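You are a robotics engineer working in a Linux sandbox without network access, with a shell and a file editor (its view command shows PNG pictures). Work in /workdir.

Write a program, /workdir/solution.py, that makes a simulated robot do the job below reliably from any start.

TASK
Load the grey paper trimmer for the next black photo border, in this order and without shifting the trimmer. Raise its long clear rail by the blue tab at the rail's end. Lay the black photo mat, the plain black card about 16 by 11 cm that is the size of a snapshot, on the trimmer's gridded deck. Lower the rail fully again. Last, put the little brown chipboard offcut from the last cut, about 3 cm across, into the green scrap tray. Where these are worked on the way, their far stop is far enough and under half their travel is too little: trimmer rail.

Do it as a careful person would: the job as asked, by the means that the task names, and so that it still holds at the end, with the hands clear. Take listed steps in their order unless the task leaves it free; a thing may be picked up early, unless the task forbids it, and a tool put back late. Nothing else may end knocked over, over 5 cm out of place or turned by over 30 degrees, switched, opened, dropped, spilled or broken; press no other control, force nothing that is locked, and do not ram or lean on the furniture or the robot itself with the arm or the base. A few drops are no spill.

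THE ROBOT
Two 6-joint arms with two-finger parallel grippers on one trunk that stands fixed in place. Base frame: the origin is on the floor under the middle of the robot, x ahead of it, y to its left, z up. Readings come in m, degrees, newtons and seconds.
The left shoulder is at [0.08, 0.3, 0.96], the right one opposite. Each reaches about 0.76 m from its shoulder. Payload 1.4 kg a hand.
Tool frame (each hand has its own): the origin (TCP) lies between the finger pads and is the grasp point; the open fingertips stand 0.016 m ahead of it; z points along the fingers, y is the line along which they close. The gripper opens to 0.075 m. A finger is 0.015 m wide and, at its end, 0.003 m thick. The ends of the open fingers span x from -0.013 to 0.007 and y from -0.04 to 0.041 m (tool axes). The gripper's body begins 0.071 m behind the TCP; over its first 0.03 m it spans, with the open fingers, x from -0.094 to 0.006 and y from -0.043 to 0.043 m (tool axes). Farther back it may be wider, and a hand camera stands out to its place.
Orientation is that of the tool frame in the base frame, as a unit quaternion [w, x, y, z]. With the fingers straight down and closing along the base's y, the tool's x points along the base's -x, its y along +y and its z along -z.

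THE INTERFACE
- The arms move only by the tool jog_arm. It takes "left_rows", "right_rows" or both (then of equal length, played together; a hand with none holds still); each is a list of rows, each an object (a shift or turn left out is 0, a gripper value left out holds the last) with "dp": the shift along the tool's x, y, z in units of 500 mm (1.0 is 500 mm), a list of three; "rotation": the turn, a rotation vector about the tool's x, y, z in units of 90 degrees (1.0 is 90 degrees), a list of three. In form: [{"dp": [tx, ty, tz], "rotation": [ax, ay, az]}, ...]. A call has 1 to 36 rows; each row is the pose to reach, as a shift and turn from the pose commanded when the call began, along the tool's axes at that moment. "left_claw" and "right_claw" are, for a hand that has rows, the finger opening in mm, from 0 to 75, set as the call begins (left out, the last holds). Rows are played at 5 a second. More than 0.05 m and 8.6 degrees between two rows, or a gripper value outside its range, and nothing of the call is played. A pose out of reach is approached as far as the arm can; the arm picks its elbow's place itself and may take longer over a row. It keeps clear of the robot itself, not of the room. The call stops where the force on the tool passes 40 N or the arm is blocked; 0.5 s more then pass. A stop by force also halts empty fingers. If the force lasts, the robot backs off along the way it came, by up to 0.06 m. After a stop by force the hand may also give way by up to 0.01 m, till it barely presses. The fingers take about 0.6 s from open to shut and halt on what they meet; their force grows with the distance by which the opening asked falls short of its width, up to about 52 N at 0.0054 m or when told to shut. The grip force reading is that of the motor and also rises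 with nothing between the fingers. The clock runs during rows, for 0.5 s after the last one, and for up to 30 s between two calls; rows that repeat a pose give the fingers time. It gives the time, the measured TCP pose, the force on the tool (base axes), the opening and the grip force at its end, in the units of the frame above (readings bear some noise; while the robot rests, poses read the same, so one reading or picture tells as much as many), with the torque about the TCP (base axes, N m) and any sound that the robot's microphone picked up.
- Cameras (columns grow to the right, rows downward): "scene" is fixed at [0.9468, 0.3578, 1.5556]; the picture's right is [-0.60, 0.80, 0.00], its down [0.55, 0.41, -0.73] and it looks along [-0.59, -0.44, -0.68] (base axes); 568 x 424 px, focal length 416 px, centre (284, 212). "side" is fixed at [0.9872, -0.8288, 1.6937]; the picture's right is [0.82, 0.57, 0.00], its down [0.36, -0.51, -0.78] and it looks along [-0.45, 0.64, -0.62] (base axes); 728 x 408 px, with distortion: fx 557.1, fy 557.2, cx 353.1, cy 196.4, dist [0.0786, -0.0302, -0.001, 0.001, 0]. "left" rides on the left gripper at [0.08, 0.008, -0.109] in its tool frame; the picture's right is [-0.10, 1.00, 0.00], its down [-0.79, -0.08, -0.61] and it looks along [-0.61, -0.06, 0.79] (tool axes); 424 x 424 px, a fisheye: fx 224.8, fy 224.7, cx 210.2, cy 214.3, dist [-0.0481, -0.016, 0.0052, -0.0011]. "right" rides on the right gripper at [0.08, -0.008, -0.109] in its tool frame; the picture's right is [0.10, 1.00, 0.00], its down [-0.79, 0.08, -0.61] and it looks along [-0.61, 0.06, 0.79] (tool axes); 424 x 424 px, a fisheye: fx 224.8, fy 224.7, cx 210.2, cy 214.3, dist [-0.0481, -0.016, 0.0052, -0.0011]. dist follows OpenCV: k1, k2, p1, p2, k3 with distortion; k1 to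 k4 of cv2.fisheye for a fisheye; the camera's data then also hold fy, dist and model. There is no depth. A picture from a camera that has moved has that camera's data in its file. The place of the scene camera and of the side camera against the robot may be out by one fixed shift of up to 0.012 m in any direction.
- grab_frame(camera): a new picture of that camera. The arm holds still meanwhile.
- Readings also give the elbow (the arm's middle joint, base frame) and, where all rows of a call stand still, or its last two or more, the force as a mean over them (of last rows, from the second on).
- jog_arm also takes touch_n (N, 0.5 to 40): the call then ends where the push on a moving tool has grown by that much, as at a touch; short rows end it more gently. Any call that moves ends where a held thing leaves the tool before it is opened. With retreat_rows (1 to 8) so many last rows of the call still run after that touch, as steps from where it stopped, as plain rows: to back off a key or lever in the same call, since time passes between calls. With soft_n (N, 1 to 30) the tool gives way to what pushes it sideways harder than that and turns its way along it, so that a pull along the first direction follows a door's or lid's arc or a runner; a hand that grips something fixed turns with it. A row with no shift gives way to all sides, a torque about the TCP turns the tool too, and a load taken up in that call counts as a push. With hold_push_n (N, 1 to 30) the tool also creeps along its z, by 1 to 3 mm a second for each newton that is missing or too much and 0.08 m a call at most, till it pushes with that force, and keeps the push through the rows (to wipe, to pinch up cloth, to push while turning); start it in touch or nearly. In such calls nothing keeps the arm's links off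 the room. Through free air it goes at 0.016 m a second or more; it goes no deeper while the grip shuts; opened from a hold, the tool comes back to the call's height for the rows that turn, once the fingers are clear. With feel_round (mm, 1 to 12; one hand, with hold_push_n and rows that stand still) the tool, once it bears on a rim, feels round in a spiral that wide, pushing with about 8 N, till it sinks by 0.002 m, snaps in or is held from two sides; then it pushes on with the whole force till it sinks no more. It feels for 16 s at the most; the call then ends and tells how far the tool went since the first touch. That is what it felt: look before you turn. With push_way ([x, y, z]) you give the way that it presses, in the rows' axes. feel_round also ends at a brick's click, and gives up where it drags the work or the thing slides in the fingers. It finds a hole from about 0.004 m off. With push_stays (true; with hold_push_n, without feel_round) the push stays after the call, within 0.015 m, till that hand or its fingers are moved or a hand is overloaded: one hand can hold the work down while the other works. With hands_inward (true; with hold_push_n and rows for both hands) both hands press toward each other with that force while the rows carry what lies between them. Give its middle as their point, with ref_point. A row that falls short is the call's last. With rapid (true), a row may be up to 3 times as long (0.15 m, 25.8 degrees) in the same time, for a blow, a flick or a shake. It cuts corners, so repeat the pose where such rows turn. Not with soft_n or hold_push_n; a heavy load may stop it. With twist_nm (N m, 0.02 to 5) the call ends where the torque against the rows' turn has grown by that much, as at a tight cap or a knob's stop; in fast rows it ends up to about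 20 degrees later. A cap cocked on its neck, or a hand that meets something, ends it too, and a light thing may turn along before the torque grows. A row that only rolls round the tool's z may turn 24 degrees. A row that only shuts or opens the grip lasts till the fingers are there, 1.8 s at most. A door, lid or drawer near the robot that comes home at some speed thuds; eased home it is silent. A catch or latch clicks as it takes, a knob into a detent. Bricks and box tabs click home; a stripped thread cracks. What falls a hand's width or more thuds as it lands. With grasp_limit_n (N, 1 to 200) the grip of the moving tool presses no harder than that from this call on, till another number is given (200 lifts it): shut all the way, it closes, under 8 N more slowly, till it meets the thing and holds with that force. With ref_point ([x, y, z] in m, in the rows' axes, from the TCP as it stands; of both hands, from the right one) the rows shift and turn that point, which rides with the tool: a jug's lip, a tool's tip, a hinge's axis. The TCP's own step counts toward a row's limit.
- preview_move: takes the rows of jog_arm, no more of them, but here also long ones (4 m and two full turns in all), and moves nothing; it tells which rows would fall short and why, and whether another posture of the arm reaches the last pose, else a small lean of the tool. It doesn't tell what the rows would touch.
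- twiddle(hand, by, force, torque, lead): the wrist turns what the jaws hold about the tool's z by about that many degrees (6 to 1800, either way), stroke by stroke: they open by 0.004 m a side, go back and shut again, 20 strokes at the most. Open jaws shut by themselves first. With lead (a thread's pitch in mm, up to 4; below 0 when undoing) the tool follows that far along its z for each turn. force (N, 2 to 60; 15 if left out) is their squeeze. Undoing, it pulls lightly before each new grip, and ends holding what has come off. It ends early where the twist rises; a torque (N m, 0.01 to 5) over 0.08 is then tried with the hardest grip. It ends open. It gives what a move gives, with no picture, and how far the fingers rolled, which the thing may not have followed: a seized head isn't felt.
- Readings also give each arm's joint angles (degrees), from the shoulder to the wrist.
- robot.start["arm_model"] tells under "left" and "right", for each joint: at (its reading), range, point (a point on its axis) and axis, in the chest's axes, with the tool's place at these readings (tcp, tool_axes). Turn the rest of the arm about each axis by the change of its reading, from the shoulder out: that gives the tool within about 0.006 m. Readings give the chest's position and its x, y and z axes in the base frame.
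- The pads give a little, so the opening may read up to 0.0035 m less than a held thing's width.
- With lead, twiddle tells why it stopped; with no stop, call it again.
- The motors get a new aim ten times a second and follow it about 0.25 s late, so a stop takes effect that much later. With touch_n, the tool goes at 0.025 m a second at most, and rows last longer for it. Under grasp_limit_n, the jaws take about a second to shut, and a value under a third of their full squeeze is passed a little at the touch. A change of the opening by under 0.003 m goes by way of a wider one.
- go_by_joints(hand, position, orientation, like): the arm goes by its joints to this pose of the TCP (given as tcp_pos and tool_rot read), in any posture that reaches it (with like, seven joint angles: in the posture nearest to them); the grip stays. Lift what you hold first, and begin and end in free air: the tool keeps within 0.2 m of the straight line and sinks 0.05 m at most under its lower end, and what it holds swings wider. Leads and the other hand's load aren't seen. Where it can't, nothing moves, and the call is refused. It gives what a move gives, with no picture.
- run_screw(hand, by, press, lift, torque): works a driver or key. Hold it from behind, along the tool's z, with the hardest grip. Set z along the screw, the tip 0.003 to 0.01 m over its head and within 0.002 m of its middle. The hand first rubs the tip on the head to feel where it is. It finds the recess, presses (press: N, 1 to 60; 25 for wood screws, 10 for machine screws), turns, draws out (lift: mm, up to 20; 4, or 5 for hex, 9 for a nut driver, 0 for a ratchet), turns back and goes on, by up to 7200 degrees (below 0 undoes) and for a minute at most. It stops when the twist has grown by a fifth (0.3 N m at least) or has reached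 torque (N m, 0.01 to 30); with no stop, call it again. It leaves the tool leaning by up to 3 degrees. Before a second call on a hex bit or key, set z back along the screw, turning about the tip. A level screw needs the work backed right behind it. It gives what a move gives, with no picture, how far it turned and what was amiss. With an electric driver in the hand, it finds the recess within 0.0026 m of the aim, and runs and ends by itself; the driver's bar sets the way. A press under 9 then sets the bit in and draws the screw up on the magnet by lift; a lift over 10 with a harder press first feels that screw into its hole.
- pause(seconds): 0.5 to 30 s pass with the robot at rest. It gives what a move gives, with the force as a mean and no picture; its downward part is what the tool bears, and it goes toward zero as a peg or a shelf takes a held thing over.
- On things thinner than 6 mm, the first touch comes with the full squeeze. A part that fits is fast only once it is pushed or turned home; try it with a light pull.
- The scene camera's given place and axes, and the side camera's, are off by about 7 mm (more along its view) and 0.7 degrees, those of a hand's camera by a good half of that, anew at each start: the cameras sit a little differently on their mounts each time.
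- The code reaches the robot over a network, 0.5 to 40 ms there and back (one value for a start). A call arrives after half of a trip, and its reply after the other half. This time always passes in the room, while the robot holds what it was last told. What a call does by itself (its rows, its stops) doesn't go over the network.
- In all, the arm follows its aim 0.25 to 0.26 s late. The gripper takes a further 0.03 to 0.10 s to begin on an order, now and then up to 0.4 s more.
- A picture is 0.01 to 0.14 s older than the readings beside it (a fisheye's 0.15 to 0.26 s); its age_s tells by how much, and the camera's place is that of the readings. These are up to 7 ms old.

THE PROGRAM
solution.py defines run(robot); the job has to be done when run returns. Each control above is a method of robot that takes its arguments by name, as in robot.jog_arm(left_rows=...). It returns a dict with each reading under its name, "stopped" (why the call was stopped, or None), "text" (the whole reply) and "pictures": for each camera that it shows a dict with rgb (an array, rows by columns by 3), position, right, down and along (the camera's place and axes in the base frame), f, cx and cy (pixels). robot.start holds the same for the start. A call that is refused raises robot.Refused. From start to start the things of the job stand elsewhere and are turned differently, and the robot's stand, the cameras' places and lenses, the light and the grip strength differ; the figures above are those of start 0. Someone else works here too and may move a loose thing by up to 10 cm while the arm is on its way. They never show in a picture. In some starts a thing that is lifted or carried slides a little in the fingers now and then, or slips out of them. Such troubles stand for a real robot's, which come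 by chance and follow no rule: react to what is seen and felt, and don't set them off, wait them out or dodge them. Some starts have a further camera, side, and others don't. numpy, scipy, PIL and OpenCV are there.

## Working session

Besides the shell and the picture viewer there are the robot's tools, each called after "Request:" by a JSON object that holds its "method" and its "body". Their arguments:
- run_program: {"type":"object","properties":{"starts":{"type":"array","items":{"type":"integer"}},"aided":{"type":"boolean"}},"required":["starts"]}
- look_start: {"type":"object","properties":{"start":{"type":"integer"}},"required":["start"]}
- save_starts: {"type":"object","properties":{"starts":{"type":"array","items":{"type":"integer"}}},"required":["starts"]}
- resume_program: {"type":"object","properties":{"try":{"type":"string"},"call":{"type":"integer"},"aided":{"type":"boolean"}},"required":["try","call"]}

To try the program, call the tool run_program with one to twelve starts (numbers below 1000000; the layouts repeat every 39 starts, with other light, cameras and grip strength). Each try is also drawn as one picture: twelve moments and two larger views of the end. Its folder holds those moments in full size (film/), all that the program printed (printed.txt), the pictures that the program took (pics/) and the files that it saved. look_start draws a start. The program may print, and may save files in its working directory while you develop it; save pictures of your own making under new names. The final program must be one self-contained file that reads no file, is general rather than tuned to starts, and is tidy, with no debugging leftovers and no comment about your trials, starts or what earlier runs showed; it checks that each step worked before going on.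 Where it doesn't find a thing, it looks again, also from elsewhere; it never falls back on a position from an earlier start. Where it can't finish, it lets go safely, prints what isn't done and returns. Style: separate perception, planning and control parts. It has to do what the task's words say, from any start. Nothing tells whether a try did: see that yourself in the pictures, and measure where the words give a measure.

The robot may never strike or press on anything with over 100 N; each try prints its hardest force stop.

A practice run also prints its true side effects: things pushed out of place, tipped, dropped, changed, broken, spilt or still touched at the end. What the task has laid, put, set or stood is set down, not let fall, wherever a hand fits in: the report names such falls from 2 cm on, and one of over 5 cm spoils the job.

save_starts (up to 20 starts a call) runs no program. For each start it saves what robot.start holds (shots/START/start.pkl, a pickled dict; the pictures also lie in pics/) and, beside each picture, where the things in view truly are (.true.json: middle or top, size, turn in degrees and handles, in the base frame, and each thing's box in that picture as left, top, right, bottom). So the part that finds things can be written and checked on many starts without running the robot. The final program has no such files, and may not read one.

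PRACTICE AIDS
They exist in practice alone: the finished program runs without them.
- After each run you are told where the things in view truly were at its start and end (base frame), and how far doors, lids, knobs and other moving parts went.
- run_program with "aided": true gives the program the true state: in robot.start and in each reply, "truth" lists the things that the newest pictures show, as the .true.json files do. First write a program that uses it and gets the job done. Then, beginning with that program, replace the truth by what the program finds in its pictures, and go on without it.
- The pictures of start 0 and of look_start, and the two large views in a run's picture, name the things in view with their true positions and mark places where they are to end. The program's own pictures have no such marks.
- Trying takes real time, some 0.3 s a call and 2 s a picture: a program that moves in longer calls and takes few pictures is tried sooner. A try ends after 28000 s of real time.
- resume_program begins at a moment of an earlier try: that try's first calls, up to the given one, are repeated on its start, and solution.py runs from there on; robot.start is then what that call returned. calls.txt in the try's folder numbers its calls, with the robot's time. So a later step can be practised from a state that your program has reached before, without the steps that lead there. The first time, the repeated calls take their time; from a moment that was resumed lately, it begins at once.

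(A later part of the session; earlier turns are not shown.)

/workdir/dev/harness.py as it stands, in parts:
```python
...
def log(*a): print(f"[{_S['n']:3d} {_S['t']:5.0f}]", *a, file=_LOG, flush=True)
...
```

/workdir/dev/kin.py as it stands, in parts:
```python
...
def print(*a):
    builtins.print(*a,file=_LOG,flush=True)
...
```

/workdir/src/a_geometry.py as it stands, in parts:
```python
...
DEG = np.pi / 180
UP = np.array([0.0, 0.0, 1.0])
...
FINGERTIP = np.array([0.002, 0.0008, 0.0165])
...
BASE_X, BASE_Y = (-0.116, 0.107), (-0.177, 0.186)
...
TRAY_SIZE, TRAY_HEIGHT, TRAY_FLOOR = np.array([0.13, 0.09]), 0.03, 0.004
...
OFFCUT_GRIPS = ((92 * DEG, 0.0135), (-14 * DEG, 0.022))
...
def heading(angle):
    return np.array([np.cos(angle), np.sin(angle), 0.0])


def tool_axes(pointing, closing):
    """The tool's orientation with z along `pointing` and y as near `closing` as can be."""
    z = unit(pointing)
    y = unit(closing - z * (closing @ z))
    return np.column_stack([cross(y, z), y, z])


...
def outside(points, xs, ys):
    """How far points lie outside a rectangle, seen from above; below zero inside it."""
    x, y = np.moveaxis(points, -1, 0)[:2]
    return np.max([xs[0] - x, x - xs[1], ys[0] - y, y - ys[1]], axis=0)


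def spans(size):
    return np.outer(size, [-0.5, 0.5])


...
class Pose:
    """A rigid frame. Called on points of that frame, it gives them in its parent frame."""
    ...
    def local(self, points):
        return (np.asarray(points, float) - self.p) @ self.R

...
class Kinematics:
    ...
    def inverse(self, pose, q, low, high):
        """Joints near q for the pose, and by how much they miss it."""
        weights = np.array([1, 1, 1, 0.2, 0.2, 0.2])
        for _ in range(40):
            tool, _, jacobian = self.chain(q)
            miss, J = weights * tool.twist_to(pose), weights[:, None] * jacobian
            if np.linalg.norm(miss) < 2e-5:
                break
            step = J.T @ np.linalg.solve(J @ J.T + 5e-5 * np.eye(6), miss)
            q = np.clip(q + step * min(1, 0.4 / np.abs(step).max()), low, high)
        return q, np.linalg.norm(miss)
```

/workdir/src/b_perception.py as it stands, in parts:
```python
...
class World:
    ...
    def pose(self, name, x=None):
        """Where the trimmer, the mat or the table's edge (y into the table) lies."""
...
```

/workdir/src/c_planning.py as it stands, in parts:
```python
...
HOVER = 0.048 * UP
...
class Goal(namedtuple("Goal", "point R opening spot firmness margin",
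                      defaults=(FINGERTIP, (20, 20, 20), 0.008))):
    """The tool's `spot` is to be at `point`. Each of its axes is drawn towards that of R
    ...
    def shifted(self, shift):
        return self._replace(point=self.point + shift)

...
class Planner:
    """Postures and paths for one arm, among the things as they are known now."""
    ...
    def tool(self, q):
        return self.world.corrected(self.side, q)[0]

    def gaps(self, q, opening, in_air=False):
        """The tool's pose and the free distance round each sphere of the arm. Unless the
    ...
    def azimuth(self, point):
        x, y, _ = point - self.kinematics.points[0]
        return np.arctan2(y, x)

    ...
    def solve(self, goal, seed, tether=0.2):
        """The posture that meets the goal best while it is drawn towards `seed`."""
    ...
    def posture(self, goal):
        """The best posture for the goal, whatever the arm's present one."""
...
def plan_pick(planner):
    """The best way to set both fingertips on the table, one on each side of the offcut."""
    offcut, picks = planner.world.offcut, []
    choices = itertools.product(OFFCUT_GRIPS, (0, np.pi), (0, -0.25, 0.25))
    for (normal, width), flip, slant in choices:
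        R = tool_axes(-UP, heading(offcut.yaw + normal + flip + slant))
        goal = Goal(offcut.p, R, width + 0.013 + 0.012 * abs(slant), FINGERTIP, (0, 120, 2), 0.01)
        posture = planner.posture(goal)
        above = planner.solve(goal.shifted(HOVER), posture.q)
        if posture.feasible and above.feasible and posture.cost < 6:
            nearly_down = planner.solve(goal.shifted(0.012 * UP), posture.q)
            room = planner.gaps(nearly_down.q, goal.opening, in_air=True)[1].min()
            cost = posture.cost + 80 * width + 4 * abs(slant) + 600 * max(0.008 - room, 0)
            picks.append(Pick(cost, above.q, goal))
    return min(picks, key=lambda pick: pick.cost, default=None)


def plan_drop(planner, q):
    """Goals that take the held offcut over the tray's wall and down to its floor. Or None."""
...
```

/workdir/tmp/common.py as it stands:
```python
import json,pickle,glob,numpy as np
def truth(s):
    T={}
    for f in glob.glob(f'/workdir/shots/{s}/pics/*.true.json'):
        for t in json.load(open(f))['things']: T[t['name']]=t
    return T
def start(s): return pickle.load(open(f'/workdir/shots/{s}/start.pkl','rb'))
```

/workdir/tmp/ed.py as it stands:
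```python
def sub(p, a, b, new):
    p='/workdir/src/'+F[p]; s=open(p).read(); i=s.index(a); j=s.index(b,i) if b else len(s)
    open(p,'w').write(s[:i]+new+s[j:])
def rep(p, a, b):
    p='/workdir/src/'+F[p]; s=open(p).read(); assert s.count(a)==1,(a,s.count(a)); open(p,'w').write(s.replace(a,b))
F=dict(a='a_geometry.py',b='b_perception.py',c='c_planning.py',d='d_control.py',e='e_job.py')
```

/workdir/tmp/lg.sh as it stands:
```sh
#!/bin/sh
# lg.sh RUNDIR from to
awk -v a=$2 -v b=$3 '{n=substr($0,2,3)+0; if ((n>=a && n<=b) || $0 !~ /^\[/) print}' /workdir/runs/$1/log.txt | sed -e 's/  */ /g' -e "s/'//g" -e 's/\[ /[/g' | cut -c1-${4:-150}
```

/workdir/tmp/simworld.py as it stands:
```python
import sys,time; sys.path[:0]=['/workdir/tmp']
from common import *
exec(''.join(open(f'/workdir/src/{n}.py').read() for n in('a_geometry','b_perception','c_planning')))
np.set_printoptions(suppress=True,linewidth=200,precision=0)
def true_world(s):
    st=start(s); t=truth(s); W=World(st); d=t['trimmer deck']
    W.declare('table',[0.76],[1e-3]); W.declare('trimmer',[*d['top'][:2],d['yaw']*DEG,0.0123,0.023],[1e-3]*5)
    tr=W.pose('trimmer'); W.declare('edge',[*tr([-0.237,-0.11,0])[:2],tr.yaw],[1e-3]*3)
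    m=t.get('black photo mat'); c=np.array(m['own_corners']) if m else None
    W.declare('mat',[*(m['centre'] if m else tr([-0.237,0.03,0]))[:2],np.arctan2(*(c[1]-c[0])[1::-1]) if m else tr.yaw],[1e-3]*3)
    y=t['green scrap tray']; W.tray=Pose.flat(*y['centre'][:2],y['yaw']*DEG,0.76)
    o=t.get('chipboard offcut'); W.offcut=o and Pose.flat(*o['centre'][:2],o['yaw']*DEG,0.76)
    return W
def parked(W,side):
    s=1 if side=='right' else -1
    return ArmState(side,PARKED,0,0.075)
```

```bash
cd /workdir; grep -n -E "TRUE (chip|green)|SETBACK|STOP" runs/049_start357/log.txt | sed -e 's/  */ /g' -e "s/'//g" | cut -c1-170 | head -30; sed -n '/^def find_tray/,$p' src/b_perception.py
```

```text
4:[ 1 0] TRUE chipboard offcut {centre: [0.146, 0.483, 0.761], yaw: 60.0, tilt: 0}
5:[ 1 0] TRUE green scrap tray {centre: [0.202, 0.605, 0.775], yaw: -68.0, tilt: 0}
159:[106 277] SETBACK the fingers missed the offcut
164:[112 287] TRUE chipboard offcut {centre: [0.133, 0.429, 0.761], yaw: 60.0, tilt: 0}
254:[168 438] SETBACK the offcut was not found
295:[197 501] SETBACK the fingers missed the offcut
324:[219 551] SETBACK the fingers missed the offcut
439:[295 729] SETBACK the offcut was not found
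462:[311 766] SETBACK the offcut has been moved
606:[403 982] SETBACK the offcut was not found
741:[490 1203] SETBACK the offcut was not found
def find_tray(world, views):
    """Enter the tray where its outline, as each view would see it, is green."""
    plan = Plan(world.pose("trimmer").p, world.table_z + TRAY_HEIGHT / 2, 0.7, 0.004)
    score, guess = plan.rectangles(plan.vote(views, is_green), TRAY_SIZE + 0.01, 0.02)[0]
    if score < 0.5:
        return False
    plan = Plan(guess.p, guess.p[2], 0.15, 0.001)
    votes = [plan.vote([view], is_green) for view in views]
    corners = np.vstack([centred_rectangle(TRAY_SIZE, z) for z in (0, TRAY_HEIGHT)])

    def cover(value):
        box, total = Pose.flat(*value, world.table_z)(corners), 0
        for view, vote in zip(views, votes):
            eye = view.pose.p
            shadow = eye + (box - eye) * ((guess.p[2] - eye[2]) / (box[:, 2:] - eye[2]))
            cells = ((shadow - plan.points[0, 0])[:, :2] / plan.cell).clip(-999, 999)
            hull = cv2.convexHull(np.round(cells * 16).astype(np.int32))
            covered = cv2.fillConvexPoly(np.zeros(vote.shape, np.uint8), hull, 1, shift=4)
            total += vote[covered > 0].sum()
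        return total

    value = np.array([*guess.p[:2], guess.yaw])
    for step in (4, 4, 4, 2, 2, 1, 1):
        moves = np.array(list(itertools.product((0, -step, step), repeat=3))) * [0.001, 0.001, DEG]
        value = max(value + moves, key=cover)
    world.tray = Pose.flat(*value, world.table_z)
    return True


def tab_contrasts(view, tabs):
    """For each set of the tab's corners, how much bluer and darker it is than all round it."""
    tint, contrasts = np.log(view.tones) @ np.float32([-1.25, 0, 1]), np.zeros(len(tabs))
    for i in np.flatnonzero(view.sees(tabs).all(1)):
        hull = cv2.convexHull(view.project(tabs[i]).astype(np.float32))[:, 0]
        sides, middle = np.roll(hull, -1, 0) - hull, hull.mean(0)
        rim = hull + np.linspace(0.1, 0.9, 5)[:, None, None] * sides
        inner = sample(tint, middle + 0.6 * (rim - middle)).mean(0)
        outer = sample(tint, rim + 2.5 * unit(sides[:, ::-1] * [1, -1])).mean(0)
        lengths = np.linalg.norm(sides, axis=1)
        contrasts[i] = np.tanh((inner - outer) / 0.12) @ lengths / lengths.sum()
    return contrasts.clip(0)


def measure_rail(world, views):
    """The rail's angle, or None. All views tell roughly where its tab is, the first exactly."""
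    trimmer, angles = world.pose("trimmer"), np.arange(-2, 103, 0.2) * DEG
    corners = np.vstack([rectangle(TAB_X, TAB_Y, z) for z in TAB_Z])
    tabs = np.array([rail_pose(trimmer, angle)(corners) for angle in angles])
    near, *far = (tab_contrasts(view, tabs) for view in views)
    scores = near + cv2.dilate(np.array(far), np.ones((1, 41))).mean(0) + 0.1 * np.mean(far, 0)
    best = np.flatnonzero(scores > scores.max() - 0.1)
    return angles[best[np.abs(best - scores.argmax()) < 15]].mean() if scores.max() > 0.6 else None


def offcut_stencils(cell, yaw):
    """For each side of the offcut, a kernel that gives how much lighter it is outside than
    the shading across the offcut's inside would have it."""
    half = int(0.019 / cell)
    points = np.stack(np.meshgrid(*[cell * np.arange(-half, half + 1)] * 2), -1)
    corners, kernels, inside = OFFCUT_OUTLINE @ turn(yaw * UP)[:2, :2].T, [], True
    for a, b in zip(corners, np.roll(corners, -1, 0)):
        along = (points - (a + b) / 2) @ unit(b - a)
        out = (points - a) @ (unit(b - a)[::-1] * [1, -1])
        length = (0.5 + (0.46 * np.linalg.norm(b - a) - np.abs(along)) / cell).clip(0, 1)
        outer, inner = (length * np.exp(-0.5 * ((out - at) / 0.0007) ** 2)
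                        for at in (0.0018, -0.0007))
        kernels.append(outer / outer.sum() - inner / inner.sum())
        inside &= out < -0.0015
    shading = np.zeros_like(points)
    shading[inside] = np.linalg.pinv(points[inside]).T
    return [np.float32(kernel - shading @ np.tensordot(kernel, points)) for kernel in kernels]


def offcut_likeness(plan, view, yaws):
    """How much each place of a plan looks like the offcut, for each of its turns. On the wood,
    whose colour it shares, all four sides have to show round a plain inside; on
    anything else its colour tells."""
    def mean(image, width):
        return cv2.blur(image.astype(np.float32), (int(width / plan.cell) | 1,) * 2)

    def spread(image, width):
        return np.sqrt(np.abs(mean(image ** 2, width) - mean(image, width) ** 2))

    rgb = view.colours(plan.points)[0]
    brown = view.unlike_wood(mean(rgb, 0.003)) < 0.15
    light = np.log(rgb @ np.float32([0.6, 0.4, 0]))
    doubt = (0.5 * (view.unlike_wood(mean(rgb, 0.009)) - 0.03).clip(0)
             + 0.2 * mean(~brown, 0.025)
             + (spread(light - mean(light, 0.005), 0.007) - 0.015).clip(0)
             + 0.1 * (spread(light, 0.025) - 0.15).clip(0))
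    for yaw in yaws:
        kernels = offcut_stencils(plan.cell, yaw)
        sides = 0.15 * np.tanh([cv2.filter2D(light, -1, kernel) / 0.15 for kernel in kernels])
        inside, band = plan.stencils(OFFCUT_SIZE, yaw, 0.012)
        on_wood = 0.3 * sides.min(0) + 0.7 * sides.mean(0) - doubt
        elsewhere = 0.25 * (cv2.filter2D(brown.astype(np.float32), -1, inside - 2 * band) - 0.5)
        yield cv2.dilate(np.maximum(on_wood, elsewhere), np.ones((3, 3), np.uint8))


def offcut_candidates(world, views, centre, radius, count=1):
    """The places on the table that look most like the offcut: (likeness, pose)."""
    cell, step = (0.001, 10 * DEG) if radius > 0.05 else (0.0005, 3 * DEG)
    plan = Plan(centre, world.ground(centre)[2] + OFFCUT_THICKNESS / 2, radius + 0.012, cell)
    yaws = np.arange(0, np.pi, step)
    on_table = world.pose("edge").local(plan.points)[..., 1] > 0
    total, weights = np.zeros((len(yaws), *on_table.shape), np.float32), 0.1
    for view in views:
        seen, rays = np.float32(view.sees(plan.points) & on_table), view.pose.p - plan.points
        sharpness = (0.045 * rays[..., 2] / np.linalg.norm(rays, axis=-1) ** 3).clip(0, 1)
        whole = cv2.blur(seen, (int(0.025 / cell),) * 2, borderType=cv2.BORDER_CONSTANT) > 0.93
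        for layer, likeness in zip(total, offcut_likeness(plan, view, yaws)):
            layer += sharpness * whole * likeness
        weights = weights + sharpness * whole
    return plan.peaks(total / weights, yaws, count, 0.02)


def find_offcut(world, views, near, radius=0.025, least=SURELY_OFFCUT):
    """Enter the offcut, if the views show it near a point."""
    likeness, pose = offcut_candidates(world, views, near, radius)[0]
    if likeness > least:
        world.offcut = Pose(world.ground(pose.p), pose.R)
    return likeness > least


def find_offcut_in_tray(world, views):
    """Whether a view shows a brown patch of the offcut's size on the tray's floor."""
    plan = Plan(world.tray.p, world.table_z + TRAY_FLOOR, 0.12, 0.001)
    on_floor = outside(world.tray.local(plan.points), *spans(TRAY_SIZE)) < 0.002
    for view in views:
        rgb, seen = view.colours(plan.points)
        brown = seen & (view.unlike_wood(cv2.blur(rgb, (3, 3))) < 0.23)
        count, patches = cv2.connectedComponents(np.uint8(brown))
        for patch in (patches == label for label in range(1, count)):
            area = patch.sum() * plan.cell ** 2
            if 0.35 < area / OFFCUT_SIZE.prod() < 2 and on_floor[patch].all():
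                return True
    return False
```

```bash
cd /workdir; tmp/lg.sh 049_start357 96 113 170 | grep -v absorb; echo; tmp/lg.sh 049_start357 180 222 150 | grep -E "plan_pick|pick_offcut>(grip|trace)|SETBACK|offcut_cand"; grep "TRUE trimmer deck" runs/049_start357/log.txt
```

```text
[96 255] offcut>inspect_for_offcut>look_at>travel l tip [-327.6 99.2 67.7] miss [-0.3 0.3 1.1] F [2.5, 3.3, -0.5] w 75.0 0.1 
[97 255] offcut_candidates => ((0.108, P[-322.7 101.8] 60)) 0.8s
[98 260] offcut>inspect_for_offcut>look_at>travel l tip [-320.6 115.6 65.1] miss [-0.3 -0.4 -0. ] F [-2.3, -3.1, 0.1] w 75.0 0.1 
[99 260] offcut_candidates => ((0.119, P[-322.7 101.8] 60)) 1.6s
[99 260] plan_pick => (1.080, [-1.1 0.1 2.4 0.7 1.6 -0. ], G90) 1.2s
[100 265] cut>pick_offcut>hover_over_offcut>travel l tip [-323.3 102.4 47.6] miss [-0.8 0.3 -0.4] F [2.3, 2.6, 0.1] w 75.0 0.1 
[101 265] offcut_candidates => ((0.112, P[-322.6 102.3] 57)) 0.8s
[102 268] bin_offcut>pick_offcut>grip l tip [-322.4 101.9 47.8] miss [-0.4 0. -0.2] F [1.3, 2.4, -0.5] w 26.8 0.1 
[103 270] bin_offcut>pick_offcut>approach>trace l tip [-323.2 102.6 19.1] miss [-0.9 0.1 -0.1] F [1.3, 0.2, 2.9] w 26.8 0.0 
[104 272] bin_offcut>pick_offcut>approach>trace l tip [-322.9 102.3 0.2] miss [-0.4 -0.4 0.1] F [-0.8, 0.9, 3.2] w 26.8 0.0 
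[105 274] bin_offcut>pick_offcut>trace l tip [-322.9 102.5 0.2] miss [-0.5 -0.3 0.1] F [-0.1, 0.5, 3.5] w 26.8 0.4 
[106 277] bin_offcut>pick_offcut>grip l tip [-322.6 104.1 0.1] miss [-0.1 1.4 0. ] F [0.2, 2.2, 4.4] w 0.0 12.2 
[106 277] SETBACK the fingers missed the offcut
[108 281] _b>back_off l tip [-322.5 104. 39.8] miss [-0.3 0.3 -0.4] F [0.5, 0.1, -2.0] w 0.0 12.1 
[109 283] _b>back_off l tip [-322.4 103.3 69. ] miss [-0.2 -0.5 -0.7] F [-0.3, 0.5, -2.5] w 0.0 12.1 
[110 285] locate_tray>look_at>travel l tip [-282.3 196.6 99. ] miss [-0.5 -1.3 -0.8] F [-0.5, -3.5, -0.6] w 0.0 12.8 
[111 287] locate_tray>look_at>grip l tip [-281.9 196.9 99.5] miss [-0. -1.1 -0.3] F [-0.5, -3.3, 0.7] w 74.6 0.2 
[112 287] TRUE chipboard offcut {centre: [0.133, 0.429, 0.761], yaw: 60.0, tilt: 0}
[113 287] find_tray => True 0.6s
[113 287] find_offcut_in_tray => False 0.1s

[180 460] offcut_candidates => ((0.032, P[-234.6 92.3] 0), (0.026, P[-266.5 71.1] 170)) 1.5s
[182 465] offcut_candidates => ((0.030, P[-234.1 92.8] 3)) 0.7s
[184 469] offcut_candidates => ((0.034, P[-508.4 195.2] 170), (0.029, P[-516.3 343.1] 90)) 1.6s
[186 474] offcut_candidates => ((0.038, P[-508.9 195.7] 171)) 0.8s
[188 478] offcut_candidates => ((0.043, P[-509.5 196.7] 171)) 1.2s
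[188 478] plan_pick => (1.080, [-1.8 0.2 2.2 0.7 1.6 -1.9], G90) 1.0s
[190 485] offcut_candidates => ((0.032, P[-506.4 179.7] 0)) 0.8s
[190 485] plan_pick => (1.080, [-1.8 0.2 2.3 0.7 1.6 -1.7], G90) 1.2s
[192 489] offcut_candidates => ((0.034, P[-508.4 180.2] 177)) 0.8s
[193 492] bin_offcut>pick_offcut>grip l tip [-506.1 179.8 47.5] miss [1. -0.1 -0.7] F [-1.3, 1.5, -0.3] w 27.1 0.1 
[196 498] bin_offcut>pick_offcut>trace l tip [-507.6 180.7 0.7] miss [1.3 0.2 0.5] F [-0.3, 1.3, 5.6] w 26.8 0.1 
[197 501] bin_offcut>pick_offcut>grip l tip [-507.7 181.4 0.6] miss [1.1 0.8 0.4] F [1.1, -0.3, 5.4] w 0.0 41.4 
[197 501] SETBACK the fingers missed the offcut
[206 518] offcut_candidates => ((0.044, P[-620.2 153.6] 70), (0.035, P[-508.4 196.2] 170)) 1.5s
[208 523] offcut_candidates => ((0.026, P[-622.1 127.6] 126)) 0.8s
[210 526] offcut_candidates => ((0.041, P[-508.4 196.2] 171)) 0.8s
[212 531] offcut_candidates => ((0.046, P[-508.9 196.7] 171)) 1.4s
[212 531] plan_pick => (1.080, [-1.8 0.2 2.2 0.7 1.6 -1.9], G90) 1.1s
[214 539] offcut_candidates => ((0.032, P[-506.9 196.7] 171)) 0.7s
[215 542] bin_offcut>pick_offcut>grip l tip [-506.8 195.1 46.1] miss [2.2 -2. -1.9] F [0.3, -0.1, 1.4] w 26.8 0.0 
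[218 548] bin_offcut>pick_offcut>trace l tip [-506.3 196.9 0.6] miss [1.1 -0. 1.2] F [-0.3, -1.7, 6.6] w 26.8 0.1 
[219 551] bin_offcut>pick_offcut>grip l tip [-506.4 197.7 0.4] miss [0.9 0.7 1. ] F [-0.4, 0.4, 6.2] w 0.0 35.5 
[219 551] SETBACK the fingers missed the offcut
[  1     0]    TRUE trimmer deck {'top': [0.467, 0.38, 0.771], 'yaw': 0.0}
```

```bash
cd /workdir; sed -n '1,/^def find_tray/p' src/b_perception.py | sed -n '1,330p'
```

```text
# ======================================================================================
# Perception
# ======================================================================================

# Points of an outline: where they lie, which way the outline runs there, which way is
# out, the change of colour on the way out, and whether it is a thin line or a border.
Edges = namedtuple("Edges", "points along outward colour thin")

# What the readings say of an arm: its joints, the side on which each joint's slack
# lies, and the finger opening.
ArmState = namedtuple("ArmState", "side q slack opening")

BRIGHTER, DARKER, LESS_BLUE = (0.45, 0.35, 0.2), (-0.45, -0.35, -0.2), (1.0, 0.0, -1.0)

# How much of a thing's outline has to meet the picture's edges for it to count as seen.
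AGREED = {"trimmer": 0.5, "mat": 0.5, "edge": 0.5, "fingers": 0.7}

# The spread of a first guess at the trimmer's x, y, turn, height and tilt.
TRIMMER_DOUBT = (0.02, 0.02, 0.05, 0.001, 0.015)

# Degrees of likeness to the offcut, which are contrasts along its outline.
MAYBE_OFFCUT, SURELY_OFFCUT = 0.031, 0.043


def edge(a, b, outward, colour, thin=False, spacing=0.005):
    a, b = np.array(a, float), np.array(b, float)
    n = max(3, int(np.linalg.norm(b - a) / spacing))
    rows = [np.tile(value, (n, 1)) for value in (unit(b - a), unit(outward), colour)]
    return Edges(np.linspace(a, b, n + 2)[1:-1], *rows, np.full(n, thin))


def joined(parts):
    return Edges(*map(np.concatenate, zip(*parts)))


def picked(edges, keep):
    return Edges(*(field[keep] for field in edges))


def outline(corners, colours):
    """The sides of an anticlockwise polygon, with one change of colour for each."""
    sides = zip(corners, np.roll(corners, -1, 0), colours)
    return joined([edge(a, b, cross(b - a, UP), colour) for a, b, colour in sides])


def deck_edges():
    colours = [(0, -0.3, -0.7), (0.3, 0, -1), (0, -1, 0), DARKER]
    return joined([outline(rectangle(DECK_X, DECK_Y), colours),
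                   outline(rectangle(LABEL_X, LABEL_Y), [BRIGHTER] * 4)])


def tab_edges():
    return outline(rectangle(TAB_X, TAB_Y, TAB_Z[1]), [LESS_BLUE] * 4)


def grid_edges():
    return joined([edge([-0.09, y, 0], [0.045, y, 0], [0, 1, 0], BRIGHTER, True, 0.012)
                   for y in INCH_LINES_Y])


def mat_edges():
    edges = outline(centred_rectangle(MAT_SIZE), [BRIGHTER] * 4)
    edges.points[:, 2] = 0.0003 + MAT_BOW * (1 - (2 * edges.points[:, 0] / MAT_SIZE[0]) ** 2)
    return edges


def finger_edges(opening):
    """The fingers' outer contours as the hand camera sees them."""
    profile = np.array([[4.0, 15], [5.5, 6.3], [7.6, -5.2], [10.8, -15.5], [16.8, -30]]) / 1000
    parts = []
    for side in (-1, 1):
        points = [[0.004, FINGERTIP[1] + side * (opening / 2 + t), z] for t, z in profile]
        parts += [edge(a, b, [0, side, 0], BRIGHTER, spacing=0.002)
                  for a, b in zip(points, points[1:])]
    return joined(parts)


def sample(image, pixels, interpolation=cv2.INTER_LINEAR):
    """The image's values at a two-dimensional array of pixel positions."""
    pixels = np.nan_to_num(pixels).clip(-9, 9999).astype(np.float32)
    return cv2.remap(image, pixels[..., 0], pixels[..., 1], interpolation)


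def chroma(rgb):
    return -np.diff(np.log(rgb), axis=-1)


class View:
    """One picture, with its lens, its camera's pose and the state of the arm."""

    def __init__(self, name, picture, arm_state):
        self.name, self.arm = name, arm_state
        axes = np.column_stack([picture["right"], picture["down"], picture["along"]])
        self.stated = Pose(picture["position"], Rotation.from_matrix(axes).as_matrix())
        self.pose = self.stated
        self.focal = np.array([picture["f"], picture.get("fy", picture["f"])])
        self.centre = np.array([picture["cx"], picture["cy"]]) - 0.5
        self.fisheye = picture.get("model") == "fisheye"
        self.dist = np.r_[picture.get("dist", []), np.zeros(5)]
        self.on_hand = name in SIDES
        self.spheres, self.confirmed = [], []
        self.free = np.zeros(picture["rgb"].shape[:2], np.uint8)
        self.free[3:-3, 3:-3] = 1
        if self.fisheye:
            rows, columns = np.indices(self.free.shape)
            radius = np.hypot(columns - self.centre[0], rows - self.centre[1])
            self.free[radius > self.focal[0]] = 0
        rgb = picture["rgb"].astype(np.float32) + 1
        self.rgb = rgb / np.float32(np.percentile(rgb[self.free > 0].mean(-1), 75))
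        self.tones = cv2.GaussianBlur(np.sqrt(0.45 * self.rgb + 0.01), (0, 0), 0.8)
        hues = chroma(self.rgb[(self.free > 0) & (self.rgb[..., 0] > 0.5)])
        warmth = hues.sum(1) * (hues[:, 1] > 0)
        self.wood = np.median(hues[warmth >= 0.6 * np.percentile(warmth, 90)], axis=0)

    def unlike_wood(self, rgb):
        """How far colours are from that of the wood, which is also the chipboard's."""
        return np.linalg.norm(chroma(rgb) - self.wood, axis=-1) + (rgb[..., 0] < 0.3)

    def pixels(self, points):
        """Where points given in the camera's frame appear."""
        k, xy, depth = self.dist, points[..., :2], points[..., 2:]
        if self.fisheye:
            r = np.linalg.norm(xy, axis=-1, keepdims=True) + 1e-12
            a = np.arctan2(r, depth)
            xy = xy / r * a * np.polyval([k[3], k[2], k[1], k[0], 1], np.minimum(a * a, 2))
        else:
            xy = (xy / np.maximum(depth, 1e-3)).clip(-3, 3)
            r2 = np.minimum((xy * xy).sum(-1, keepdims=True), 1)
            tangential = np.array([k[3], k[2]])
            xy = (xy * (np.polyval([k[4], k[1], k[0], 1], r2) + 2 * (xy @ tangential)[..., None])
                  + r2 * tangential)
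        return xy * self.focal + self.centre

    def project(self, points):
        return self.pixels(self.pose.local(points))

    def hide_own_gripper(self, mount):
        half = self.arm.opening / 2
        finger = np.array([[0.005, half - 0.001, 0.018], [0.005, half + 0.005, 0.018],
                           [0.009, half + 0.028, -0.06], [-0.02, half + 0.043, -0.06],
                           [-0.04, half + 0.035, -0.07], [-0.045, half - 0.007, -0.06]])
        cover = np.zeros_like(self.free)
        for side in (-1, 1):
            corners = self.pixels(mount.local(finger * [1, side, 1])).astype(np.int32)
            cv2.fillConvexPoly(cover, cv2.convexHull(corners), 1)
        left, top = (self.centre + self.focal * [-0.46, 0.34]).astype(int)
        cover[top:, left:left + int(self.focal[0])] = 1
        self.free[cv2.dilate(cover, np.ones((9, 9), np.uint8)) > 0] = 0

    def sees(self, points):
        """Which points of a two-dimensional array are in view and not behind the robot."""
        seen = sample(self.free, self.project(points), cv2.INTER_NEAREST) > 0
        eye = self.pose.p
        rays = points - eye + 1e-9
        first, second = (BEAM_LOW - 0.003 - eye) / rays, (BEAM_HIGH + 0.003 - eye) / rays
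        enters, leaves = np.minimum(first, second).max(-1), np.maximum(first, second).min(-1)
        seen &= ~((enters < leaves) & (enters < 1) & (leaves > 0))
        directions = unit(rays)
        for centre, radius in self.spheres:
            offset = centre - eye
            seen &= offset @ offset - (directions @ offset) ** 2 > radius ** 2
        return seen

    def colours(self, points):
        """The colours at a two-dimensional array of points, and where they can be seen."""
        return sample(self.rgb, self.project(points)).clip(0.01), self.sees(points)


class World:
    """A joint estimate, with its covariance, of the things' places and of the errors in
    the arm's readings and the cameras' mounts. Each picture refines all of it."""

    def __init__(self, start):
        self.kinematics = {side: Kinematics(start, side) for side in SIDES}
        self.mounts = {side: read_pose(start, side).inverse()
                       @ View(side, start["pictures"][side], None).stated for side in SIDES}
        self.x, self.covariance, self.slots = np.zeros(0), np.zeros((0, 0)), {}
        self.rail_angle = 0.0
        self.mat_on_deck = False
        self.tray = self.offcut = None
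        for side in SIDES:
            self.declare((side, "offsets"), np.zeros(6), [0.012, 0.02, 0.02, 0.035, 0.03, 0.03])
            self.declare((side, "sag"), np.zeros(6), [1e-5, 0.002, 0.002, 0.01, 0.01, 0.005])
            self.declare((side, "slack"), np.zeros(6), [0.003, 0.001, 0.001, 0.001, 0.002, 0.004])
            self.declare((side, "base"), np.zeros(6), [0.007] * 3 + [0.015] * 3)
            self.declare((side, "mount"), np.zeros(6), [0.0028, 0.0028, 0.0055] + [0.004] * 3)
        for camera in ("scene", "side"):
            self.declare(camera, np.zeros(6), [0.006, 0.006, 0.01] + [0.007] * 3)
        self.declare("table", [start["chest position"][2] - 0.2], [0.02])

    def declare(self, name, value, sigma):
        """Add an unknown, or forget all that was known of it."""
        if name not in self.slots:
            self.slots[name] = slice(len(self.x), len(self.x) + len(value))
            self.x = np.pad(self.x, (0, len(value)))
            self.covariance = np.pad(self.covariance, (0, len(value)))
        slot = self.slots[name]
        self.x[slot] = value
        self.covariance[slot, :] = self.covariance[:, slot] = 0
        self.loosen(name, sigma)

    def enter(self, name, value, sigma, views):
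        """Take a thing in at a guessed place, if one of the views bears the guess out."""
        trial = copy.deepcopy(self)
        trial.declare(name, value, sigma)
        confirmed = any([trial.absorb(view, [name]) for view in views])
        if confirmed:
            self.x, self.covariance, self.slots = trial.x, trial.covariance, trial.slots
        return confirmed

    def loosen(self, name, sigma):
        self.covariance[self.slots[name], self.slots[name]] += np.diag(np.square(sigma))

    def over_trimmer(self, point):
        return outside(self.pose("trimmer").local(point), BASE_X, BASE_Y) < 0

    def ground(self, point):
        """The point of the table or of the deck that lies under a point."""
        return np.r_[point[:2], self.table_z + DECK_HEIGHT * self.over_trimmer(point)]

    def expect_mat(self, pose):
        self.mat_on_deck = self.over_trimmer(pose.p)
        self.declare("mat", [*pose.p[:2], pose.yaw], [0.006, 0.006, 0.05])

    def value(self, name, x=None):
        return (self.x if x is None else x)[self.slots[name]]

    @property
    def table_z(self):
        return self.value("table")[0]

    def pose(self, name, x=None):
        """Where the trimmer, the mat or the table's edge (y into the table) lies."""
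        value, table_z = self.value(name, x), self.value("table", x)[0]
        pose = Pose.flat(*value[:3], table_z)
        if name == "trimmer":
            return pose @ Pose(value[3] * UP, turn([value[4], 0, 0]))
        if name == "mat" and self.mat_on_deck:
            deck = self.pose("trimmer", x)
            return deck @ Pose.flat(*deck.local(pose.p)[:2], pose.yaw - deck.yaw)
        return pose

    def corrected(self, side, q, slack=0.0, x=None):
        """Where the tool truly is at these joint readings, where they say that it is, and a
        point on each joint's axis."""
        offsets, sag, play, base = (self.value((side, name), x)
                                    for name in ("offsets", "sag", "slack", "base"))
        tool, points, jacobian = self.kinematics[side].chain(q)
        torque = self.kinematics[side].weight_torques(tool, points, jacobian)
        twist = jacobian @ (offsets + torque * sag + slack * play) + base
        twist[:3] += cross(base[3:], tool.p - points[0])
        return tool.nudged(twist), tool, points

    def tool(self, state, x=None):
        return self.corrected(state.side, state.q, state.slack, x)[0]

    def mount(self, side, x=None):
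        return self.mounts[side] @ ORIGIN.nudged(self.value((side, "mount"), x))

    def camera(self, view, x=None):
        if not view.on_hand:
            return view.stated @ ORIGIN.nudged(self.value(view.name, x))
        return self.tool(view.arm, x).nudged(self.value("wobble", x)) @ self.mount(view.name, x)

    def place_camera(self, view):
        if view.on_hand:
            self.declare("wobble", np.zeros(6), [0.0008] * 3 + [0.003] * 3)
        view.pose = self.camera(view)

    def edges_of(self, name, view):
        if name == "fingers":
            return finger_edges(view.arm.opening)
        if name == "mat":
            edges = mat_edges()
        elif name == "edge":
            edges = edge([-0.3, 0, 0], [0.5, 0, 0], [0, -1, 0], DARKER, spacing=0.008)
        else:
            edges = joined([deck_edges()] + [tab_edges()] * bool(self.rail_angle == 0)
                           + [grid_edges()] * view.on_hand)
        points = self.pose(name)(edges.points)
        keep = view.sees(points[None])[0]
        if name == "edge":
            keep &= np.abs(self.pose("trimmer").local(points)[:, 0]) > 0.14
        if name != "mat" and "mat" in self.slots:
            keep &= (np.abs(self.pose("mat").local(points)[:, :2]) > MAT_SIZE / 2 + 0.01).any(1)
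        return picked(edges, keep)

    def fit(self, view, names):
        """The estimate that best explains these things' outlines in the picture, or None."""
        self.place_camera(view)
        bodies = {name: self.edges_of(name, view) for name in names}
        bodies = {name: edges for name, edges in bodies.items() if len(edges.points) >= 10}
        return OutlineFit(self, view, bodies).best() if bodies else None

    def absorb(self, view, names):
        """Refine the estimate by a picture. Gives the things that were where expected."""
        names = [name for name in names if name in self.slots or name == "fingers"]
        while fit := self.fit(view, names):
            names = list(fit.agreement)
            surplus, worst = min((fit.agreement[name] - AGREED[name], name) for name in names)
            if surplus > 0:
                self.x, self.covariance = fit.x, fit.covariance
                view.pose = self.camera(view)
                return names
            names.remove(worst)
        return []


Fit = namedtuple("Fit", "x covariance score agreement")


class OutlineFit:
    """Moves a World's estimate until the outlines of some things meet a picture's edges."""

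    def __init__(self, world, view, bodies):
        self.world, self.view, self.bodies = world, view, bodies
        self.edges = joined(bodies.values())
        self.owner = np.repeat(list(bodies), [len(e.points) for e in bodies.values()])
        self.pixels = self.project(world.x)
        along = self.project(world.x, "along") - self.pixels
        outward = self.project(world.x, "outward") - self.pixels
        normals = unit(along)[:, ::-1] * [-1, 1]
        across = (normals * outward).sum(1)
        self.normals = normals * np.sign(across)[:, None]
        resolved = np.abs(across) > np.where(self.edges.thin, 0.5, 0.12)
        self.weights = np.linalg.norm(along, axis=1).clip(0.2, 1) * resolved
        steps = [self.project(world.x + 1e-6 * e) - self.pixels for e in np.eye(len(world.x))]
        self.slopes = np.stack(steps, -1) / 1e-6
        self.jacobian = np.einsum("pi,pin->pn", self.normals, self.slopes)
```

```bash
cd /workdir; python - <<'E'
import glob,re,ast,numpy as np
n=0
for f in sorted(glob.glob('runs/0[234]*/log.txt')):
    L=[l for l in open(f) if 'TRUE chip' in l]
    if not L: continue
    full='bin_offcut' in open(f).read()
    n+=full
    P=[(l[:11],ast.literal_eval(l[l.index('{'):])) for l in L]
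    for (a,p),(b,q) in zip(P,P[1:]):
        d=np.array(q['centre'])-p['centre']
        if np.linalg.norm(d)>0.02 and q['centre'][2]<0.7625: print(f[5:-8],b,p['centre'][:2],d[:2].round(3),p['yaw'],q['yaw'])
print(n)
E
```

```text
032_start50 [110   283] [0.446, 0.273] [ 0.041 -0.051] -53.0 -54.0
035_start1 [ 22   348] [0.323, 0.293] [0.001 0.   ] -86.0 -86.0
035_start1 [ 41   393] [0.324, 0.293] [0. 0.] -86.0 -86.0
035_start1 [ 60   440] [0.325, 0.293] [-0.001  0.   ] -83.0 -83.0
035_start1 [ 79   486] [0.325, 0.293] [-0.002  0.   ] -83.0 -83.0
035_start1 [ 98   533] [0.324, 0.293] [-0.001  0.   ] -80.0 -80.0
035_start1 [117   580] [0.322, 0.3] [-0.001  0.   ] -79.0 -79.0
035_start1 [136   629] [0.321, 0.303] [-0.001 -0.001] -76.0 -76.0
035_start1 [155   676] [0.32, 0.302] [0.    0.003] -71.0 -71.0
035_start1 [174   724] [0.32, 0.306] [-0.001  0.   ] -74.0 -74.0
035_start1 [193   770] [0.319, 0.306] [-0.001  0.001] -74.0 -74.0
037_start85 [122   347] [0.455, 0.262] [ 0.019 -0.052] 104.0 104.0
048_start240 [115   299] [0.146, 0.483] [ 0.08  -0.003] 60.0 48.0
049_start357 [112   287] [0.146, 0.483] [-0.013 -0.054] 60.0 60.0
42
```

```bash
cd /workdir/tmp; cat > t_moved.py <<'E'
from simworld import *
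from multiprocessing import Pool
def one(s):
    W=true_world(s); W.rail_angle=0; P=Planner(W,'left',parked(W,'right')); o=W.offcut; T=W.pose('trimmer')
    if not o: return f"{s}: hidden"
    out=f"{s}: {(o.p[:2]*1e3)} "; rng=np.random.default_rng(s)
    for a in np.arange(8)*np.pi/4+rng.uniform(0,0.78):
        p=o.p+rng.uniform(0.05,0.1)*heading(a)
        if W.pose('edge').local(p)[1]<0.015 or outside(T.local(p),BASE_X,BASE_Y)<0.015 or outside(W.tray.local(p),*spans(TRAY_SIZE))<0.015: out+='.'; continue
        W.offcut=Pose(p,o.R); k=plan_pick(P)
        out+='+' if k else f" NO{p[:2]*1e3}(tray{outside(W.tray.local(p),*spans(TRAY_SIZE))*1e3:.0f})"
    return out
with Pool(2) as p: print("\n".join(p.map(one,[int(a) for a in sys.argv[1:]],1)))
E
time timeout 570 python t_moved.py $(seq 0 38)
```

```text
0: [488. 142.] ..+++++.
1: [324. 291.] ++++++++
2: [464. 249.] +.++++++
3: [500. 254.] ++..+++.
4: [482. 194.] ++++++++
5: [562. 254.] ++.++..+
6: [146. 483.] +.+++ NO[116. 405.](tray110) NO[173. 422.](tray94)+
7: [455. 262.] ...++++.
8: [616. 282.]  NO[712. 307.](tray84) NO[649. 339.](tray19)...+. NO[664. 254.](tray94)
9: [616. 253.]  NO[666. 293.](tray56)...+.. NO[667. 248.](tray93)
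10: [457. 356.] .+++++++
11: [446. 273.] .+++++++
12: [541. 221.] +++++++.
13: [650. 259.]  NO[722. 317.](tray51)..++. NO[681. 220.](tray86) NO[745. 248.](tray114)
14: [549. 239.] ..++++.+
15: [ 34. 555.] .+++++++
16: [533. 333.] .+++++++
17: [543. 246.] +.++++. NO[629. 235.](tray80)
18: [465. 204.] ..++++++
19: [525. 243.] ++++++++
20: [385. 288.] ++++++++
21: [ 88. 583.] +++++++.
22: [497. 240.] ++++++++
23: [552. 225.] ++++++..
24: [511. 208.] .++++...
25: [506. 248.] ++++++..
26: [437. 348.] ++++++++
27: [310. 204.] ++++++++
28: [529. 151.] +..++...
29: [539. 283.] +.++++++
30: [481. 258.] +..+++++
31: [587. 274.] +.+++++ NO[686. 266.](tray53)
32: [483. 170.] ++.+++..
33: [575. 206.]  NO[649. 233.](tray84)++++...
34: [504. 238.] ++.+++..
35: [577. 242.] +..+++..
36: [470. 335.] .+++++++
37: [431. 304.] .+++++++
38: [382. 290.] ++++++++
real	2m33.324s
user	4m55.390s
sys	0m0.450s
```

```bash
cd /workdir/tmp; python - <<'E'
from ed import *
rep('c','''    choices = itertools.product(OFFCUT_GRIPS, (0, np.pi), (0, -0.25, 0.25))
''','''    choices = itertools.product(OFFCUT_GRIPS, (0, np.pi), 0.25 * np.arange(-3, 4))
''')
s=open('t_moved.py').read()
s=s.replace("out+='+' if k else","out+=f\" +{np.linalg.norm(p[:2]-[0.08,0.3])*1e3:.0f}/o{k.goal.opening*1e3:.0f}/l{np.degrees(np.arccos(-P.tool(P.solve(k.goal,k.q).q).R[2,2])):.0f}{'' if plan_drop(P,k.q) else 'ND'}\" if k else")
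open('t_moved.py','w').write(s)
E
time timeout 570 python t_moved.py 6 8 9 13 17 31 33
```

```text
6: [146. 483.]  +246/o35/l0. +249/o26/l0 +220/o26/l0 +150/o26/l15 NO[116. 405.](tray110) +154/o36/l5 +210/o26/l0
8: [616. 282.]  NO[712. 307.](tray84) NO[649. 339.](tray19)... +506/o26/l13. NO[664. 254.](tray94)
9: [616. 253.]  NO[666. 293.](tray56)... +474/o26/l3.. NO[667. 248.](tray93)
13: [650. 259.]  NO[722. 317.](tray51).. +518/o26/l13 +504/o26/l1. NO[681. 220.](tray86) NO[745. 248.](tray114)
17: [543. 246.]  +509/o32/l14. +421/o26/l18 +405/o26/l0 +419/o26/l0 +471/o26/l5. +553/o41/l13
31: [587. 274.]  +548/o26/l23. +460/o26/l2 +424/o26/l0 +471/o26/l5 +509/o26/l14 +550/o26/l24 NO[686. 266.](tray53)
33: [575. 206.]  +573/o41/l39 +536/o38/l24 +475/o26/l0 +427/o26/l0 +447/o26/l0...
real	1m6.226s
user	2m1.379s
sys	0m0.131s
```

```bash
cd /workdir/tmp; cat > t_far.py <<'E'
from simworld import *
W=true_world(8); W.rail_angle=0; P=Planner(W,'left',parked(W,'right'))
print(np.degrees(P.low),np.degrees(P.high))
for x in (0.64,0.664,0.69,0.72,0.745):
  p=np.array([x,0.254,0.76])
  for a in (90,76,-90):
    R=tool_axes(-UP,heading(P.azimuth(p)+a*DEG)); g=Goal(p,R,0.03,FINGERTIP,(0,120,2),0.01); s=P.posture(g); t,gp=P.gaps(s.q,0.03)
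    ab=P.solve(g.shifted(HOVER),s.q)
    print(x,a,np.degrees(s.q),round(s.cost,1),round(s.miss*1e3,1),round(ab.miss*1e3,1),'lean',round(np.degrees(np.arccos(-t.R[2,2]))),gp.argmin(),round(gp.min()*1e3))
E
python t_far.py
```

```text
[-144.  -84.   26.  -85.   12. -115.] [169. 114. 169.  85. 168. 115.]
0.64 90 [ 13. 105.  52. -14. 106. -52.] 14183.7 279.5 317.6 lean 40 29 -125
0.64 76 [  41.  114.   55.  -18.  168. -115.] 42212.4 189.6 234.8 lean 80 24 -49
0.64 -90 [ -5.  78.  30.  66.  74. 115.] 12899.9 4.8 5.2 lean 17 11 7
0.664 90 [ 12. 107.  48. -13. 102. -58.] 16322.2 278.5 317.6 lean 40 29 -124
0.664 76 [  41.  114.   54.  -16.  168. -115.] 42243.6 187.9 233.3 lean 79 24 -50
0.664 -90 [ -5.  80.  26.  63.  74. 115.] 13028.1 6.4 5.0 lean 19 8 6
0.69 90 [ 10. 108.  46. -14.  96. -67.] 19504.9 276.8 317.0 lean 41 30 -123
0.69 76 [  41.  114.   53.  -14.  168. -115.] 42265.0 186.2 231.7 lean 79 24 -52
0.69 -90 [ -3.  80.  26.  56.  78. 115.] 13547.1 7.6 4.8 lean 21 10 2
0.72 90 [  8. 110.  40. -13.  91. -76.] 23337.2 273.9 314.7 lean 42 30 -125
0.72 76 [  48.  114.   46.  -18.  168. -115.] 44764.6 210.7 207.7 lean 81 13 -37
0.72 -90 [ -3.  83.  26.  45.  77. 115.] 14027.7 6.6 4.4 lean 29 10 3
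0.745 90 [  6. 112.  37. -13.  86. -83.] 26101.0 271.3 312.1 lean 43 30 -127
0.745 76 [  47.  114.   45.  -17.  168. -115.] 44829.6 232.6 229.9 lean 80 13 -39
0.745 -90 [ -3.  84.  26.  37.  78. 115.] 14144.5 4.7 4.2 lean 35 22 7
```

```bash
cd /workdir/tmp; L="0 1 2 3 4 6 7 8 9 10 11 13 16 17 20 21 26 27 31 36"; time timeout 280 python t_all.py $L > base.txt; python - <<'E'
from ed import *
rep('a','''            step = J.T @ np.linalg.solve(J @ J.T + 5e-5 * np.eye(6), miss)
''','''            J *= np.where(miss @ J > 0, q < high, q > low)
            step = J.T @ np.linalg.solve(J @ J.T + (5e-5 + 0.1 * miss @ miss) * np.eye(6), miss)
''')
E
python t_far.py | grep -v " -90 "; time timeout 280 python t_all.py $L > new.txt; diff <(sed 's/ [0-9]*s / /' base.txt) <(sed 's/ [0-9]*s / /' new.txt) | sed 's/  */ /g' | cut -c1-220 | head -30
```

```text
[-144.  -84.   26.  -85.   12. -115.] [169. 114. 169.  85. 168. 115.]
0.64 90 [ 5. 62. 59. 29. 90. -0.] 1.1 0.0 0.0 lean 30 5 10
0.64 76 [  4.  69.  45.  42.  84. -14.] 0.8 0.0 0.0 lean 25 5 10
0.664 90 [ 4. 70. 44. 36. 90. -0.] 1.1 0.0 0.0 lean 30 5 16
0.664 76 [  3.  70.  44.  36.  82. -13.] 1.1 0.0 0.0 lean 31 5 13
0.69 90 [ 4. 72. 43. 29. 90. -0.] 1.5 0.0 0.0 lean 36 24 11
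0.69 76 [  2.  72.  43.  29.  81. -13.] 1.6 0.0 0.0 lean 37 24 14
0.72 90 [ 4. 81. 26. 33. 91.  0.] 2.8 0.4 0.0 lean 40 24 10
0.72 76 [  3.  81.  26.  35.  83. -13.] 34.5 3.9 0.0 lean 39 24 6
0.745 90 [ 4. 79. 34. 19. 90. -0.] 2.6 0.0 0.0 lean 47 24 10
0.745 76 [ 4. 83. 26. 24. 86. -6.] 247.4 4.6 0.0 lean 47 24 5
2c2
< 1: slide2 inc43 pathTrue carry flip1 held[35. 1. 47.] maxinc21 maxc0 top54 low28 dir1 [(14, 136), (72, 88), (72, 89)] rail42 rail43 open26 lean0 el134
---
> 1: slide2 inc43 pathTrue carry flip1 held[35. 1. 47.] maxinc21 maxc0 top54 low28 dir1 [(14, 136), (72, 88), (72, 89)] rail42 rail43 open26 lean0 el135
12c12
< 13: slide2 inc24 pathTrue carry flip1 held[ 2. 1. 43.] maxinc15 maxc0 top46 low28 dir1 [(13, 119), (72, 59), (72, 61)] rail29 rail26 open41 lean40 el36
---
> 13: slide2 inc24 pathTrue carry flip1 held[ 2. 1. 43.] maxinc15 maxc0 top46 low28 dir1 [(13, 119), (72, 59), (72, 61)] rail29 rail26 open35 lean29 el44
real	3m0.313s
user	5m54.219s
sys	0m0.275s
<string>:202: RuntimeWarning: divide by zero encountered in scalar divide

real	4m11.264s
user	8m6.790s
sys	0m0.391s
```

```bash
cd /workdir/tmp; python - <<'E'
from ed import *
sub('a','''            if np.linalg.norm(miss) < 2e-5:''','''        return q, np.linalg.norm(miss)''','''            J *= np.where(miss @ J > 0, q < high, q > low)
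            step = J.T @ np.linalg.solve(J @ J.T + (5e-5 + 0.1 * miss @ miss) * np.eye(6), miss)
            size = np.abs(step).max()
            if size < 1e-3:
                break
            q = np.clip(q + step * min(1, 0.4 / size), low, high)
''')
E
grep -n "\.inverse(pose" ../src/*; grep -o " [0-9]*s " base.txt | tr -d '\n'; echo;  grep -o " [0-9]*s " new.txt | tr -d '\n'; echo; time timeout 570 python t_moved.py 6 8 9 13 17 31 33;  L="0 1 2 3 4 6 7 8 9 10 11 13 16 17 20 21 26 27 31 36"; time timeout 400 python t_all.py $L > new.txt; diff <(sed 's/ [0-9]*s / /' base.txt) <(sed 's/ [0-9]*s / /' new.txt) | sed 's/  */ /g' | cut -c1-220 | head -30
```

```text
../src/c_planning.py:164:            seeds.append(self.kinematics.inverse(pose, guess, self.low, self.high))
 14s  12s  27s  26s  24s  7s  12s  8s  7s  9s  9s  6s  8s  6s  9s  6s  6s  24s  9s  7s 
 18s  13s  30s  35s  33s  10s  14s  7s  8s  11s  13s  10s  16s  10s  14s  13s  9s  35s  13s  10s 
6: [146. 483.]  +246/o35/l0. +249/o26/l0 +220/o26/l0 +150/o26/l15 NO[116. 405.](tray110) +154/o36/l5 +210/o26/l0
8: [616. 282.]  +632/o26/l40 +571/o26/l27... +506/o26/l13. +586/o26/l30
9: [616. 253.]  +586/o35/l31... +474/o26/l3.. +589/o30/l41
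13: [650. 259.]  +643/o38/l46.. +518/o26/l13 +504/o26/l1. +607/o36/l41 +667/o41/l47
17: [543. 246.]  +509/o32/l14. +421/o26/l18 +405/o26/l0 +419/o26/l0 +471/o26/l5. +553/o30/l39
31: [587. 274.]  +548/o26/l23. +460/o26/l2 +424/o26/l0 +471/o26/l5 +509/o26/l14 +550/o26/l24 +607/o26/l38
33: [575. 206.]  +573/o35/l30 +536/o38/l24 +475/o26/l0 +427/o26/l0 +447/o26/l0...
5c5
< 4: slide2 inc52 pathTrue carry flip1 held[19. 1. 48.] maxinc24 maxc0 top65 low26 dir1 [(13, 125), (72, 69), (72, 71)] rail41 rail42 open26 lean0 el87
---
> 4: slide2 inc52 pathTrue carry flip1 held[19. 1. 48.] maxinc24 maxc0 top65 low26 dir1 [(13, 125), (72, 69), (72, 71)] rail41 rail42 open26 lean0 el82
12c12
< 13: slide2 inc24 pathTrue carry flip1 held[ 2. 1. 43.] maxinc15 maxc0 top46 low28 dir1 [(13, 119), (72, 59), (72, 61)] rail29 rail26 open41 lean40 el36
---
> 13: slide2 inc24 pathTrue carry flip1 held[ 2. 1. 43.] maxinc15 maxc0 top46 low28 dir1 [(13, 119), (72, 59), (72, 61)] rail29 rail26 open35 lean29 el44
real	1m31.248s
user	2m53.345s
sys	0m0.287s

real	3m38.117s
user	7m1.659s
sys	0m0.407s
```

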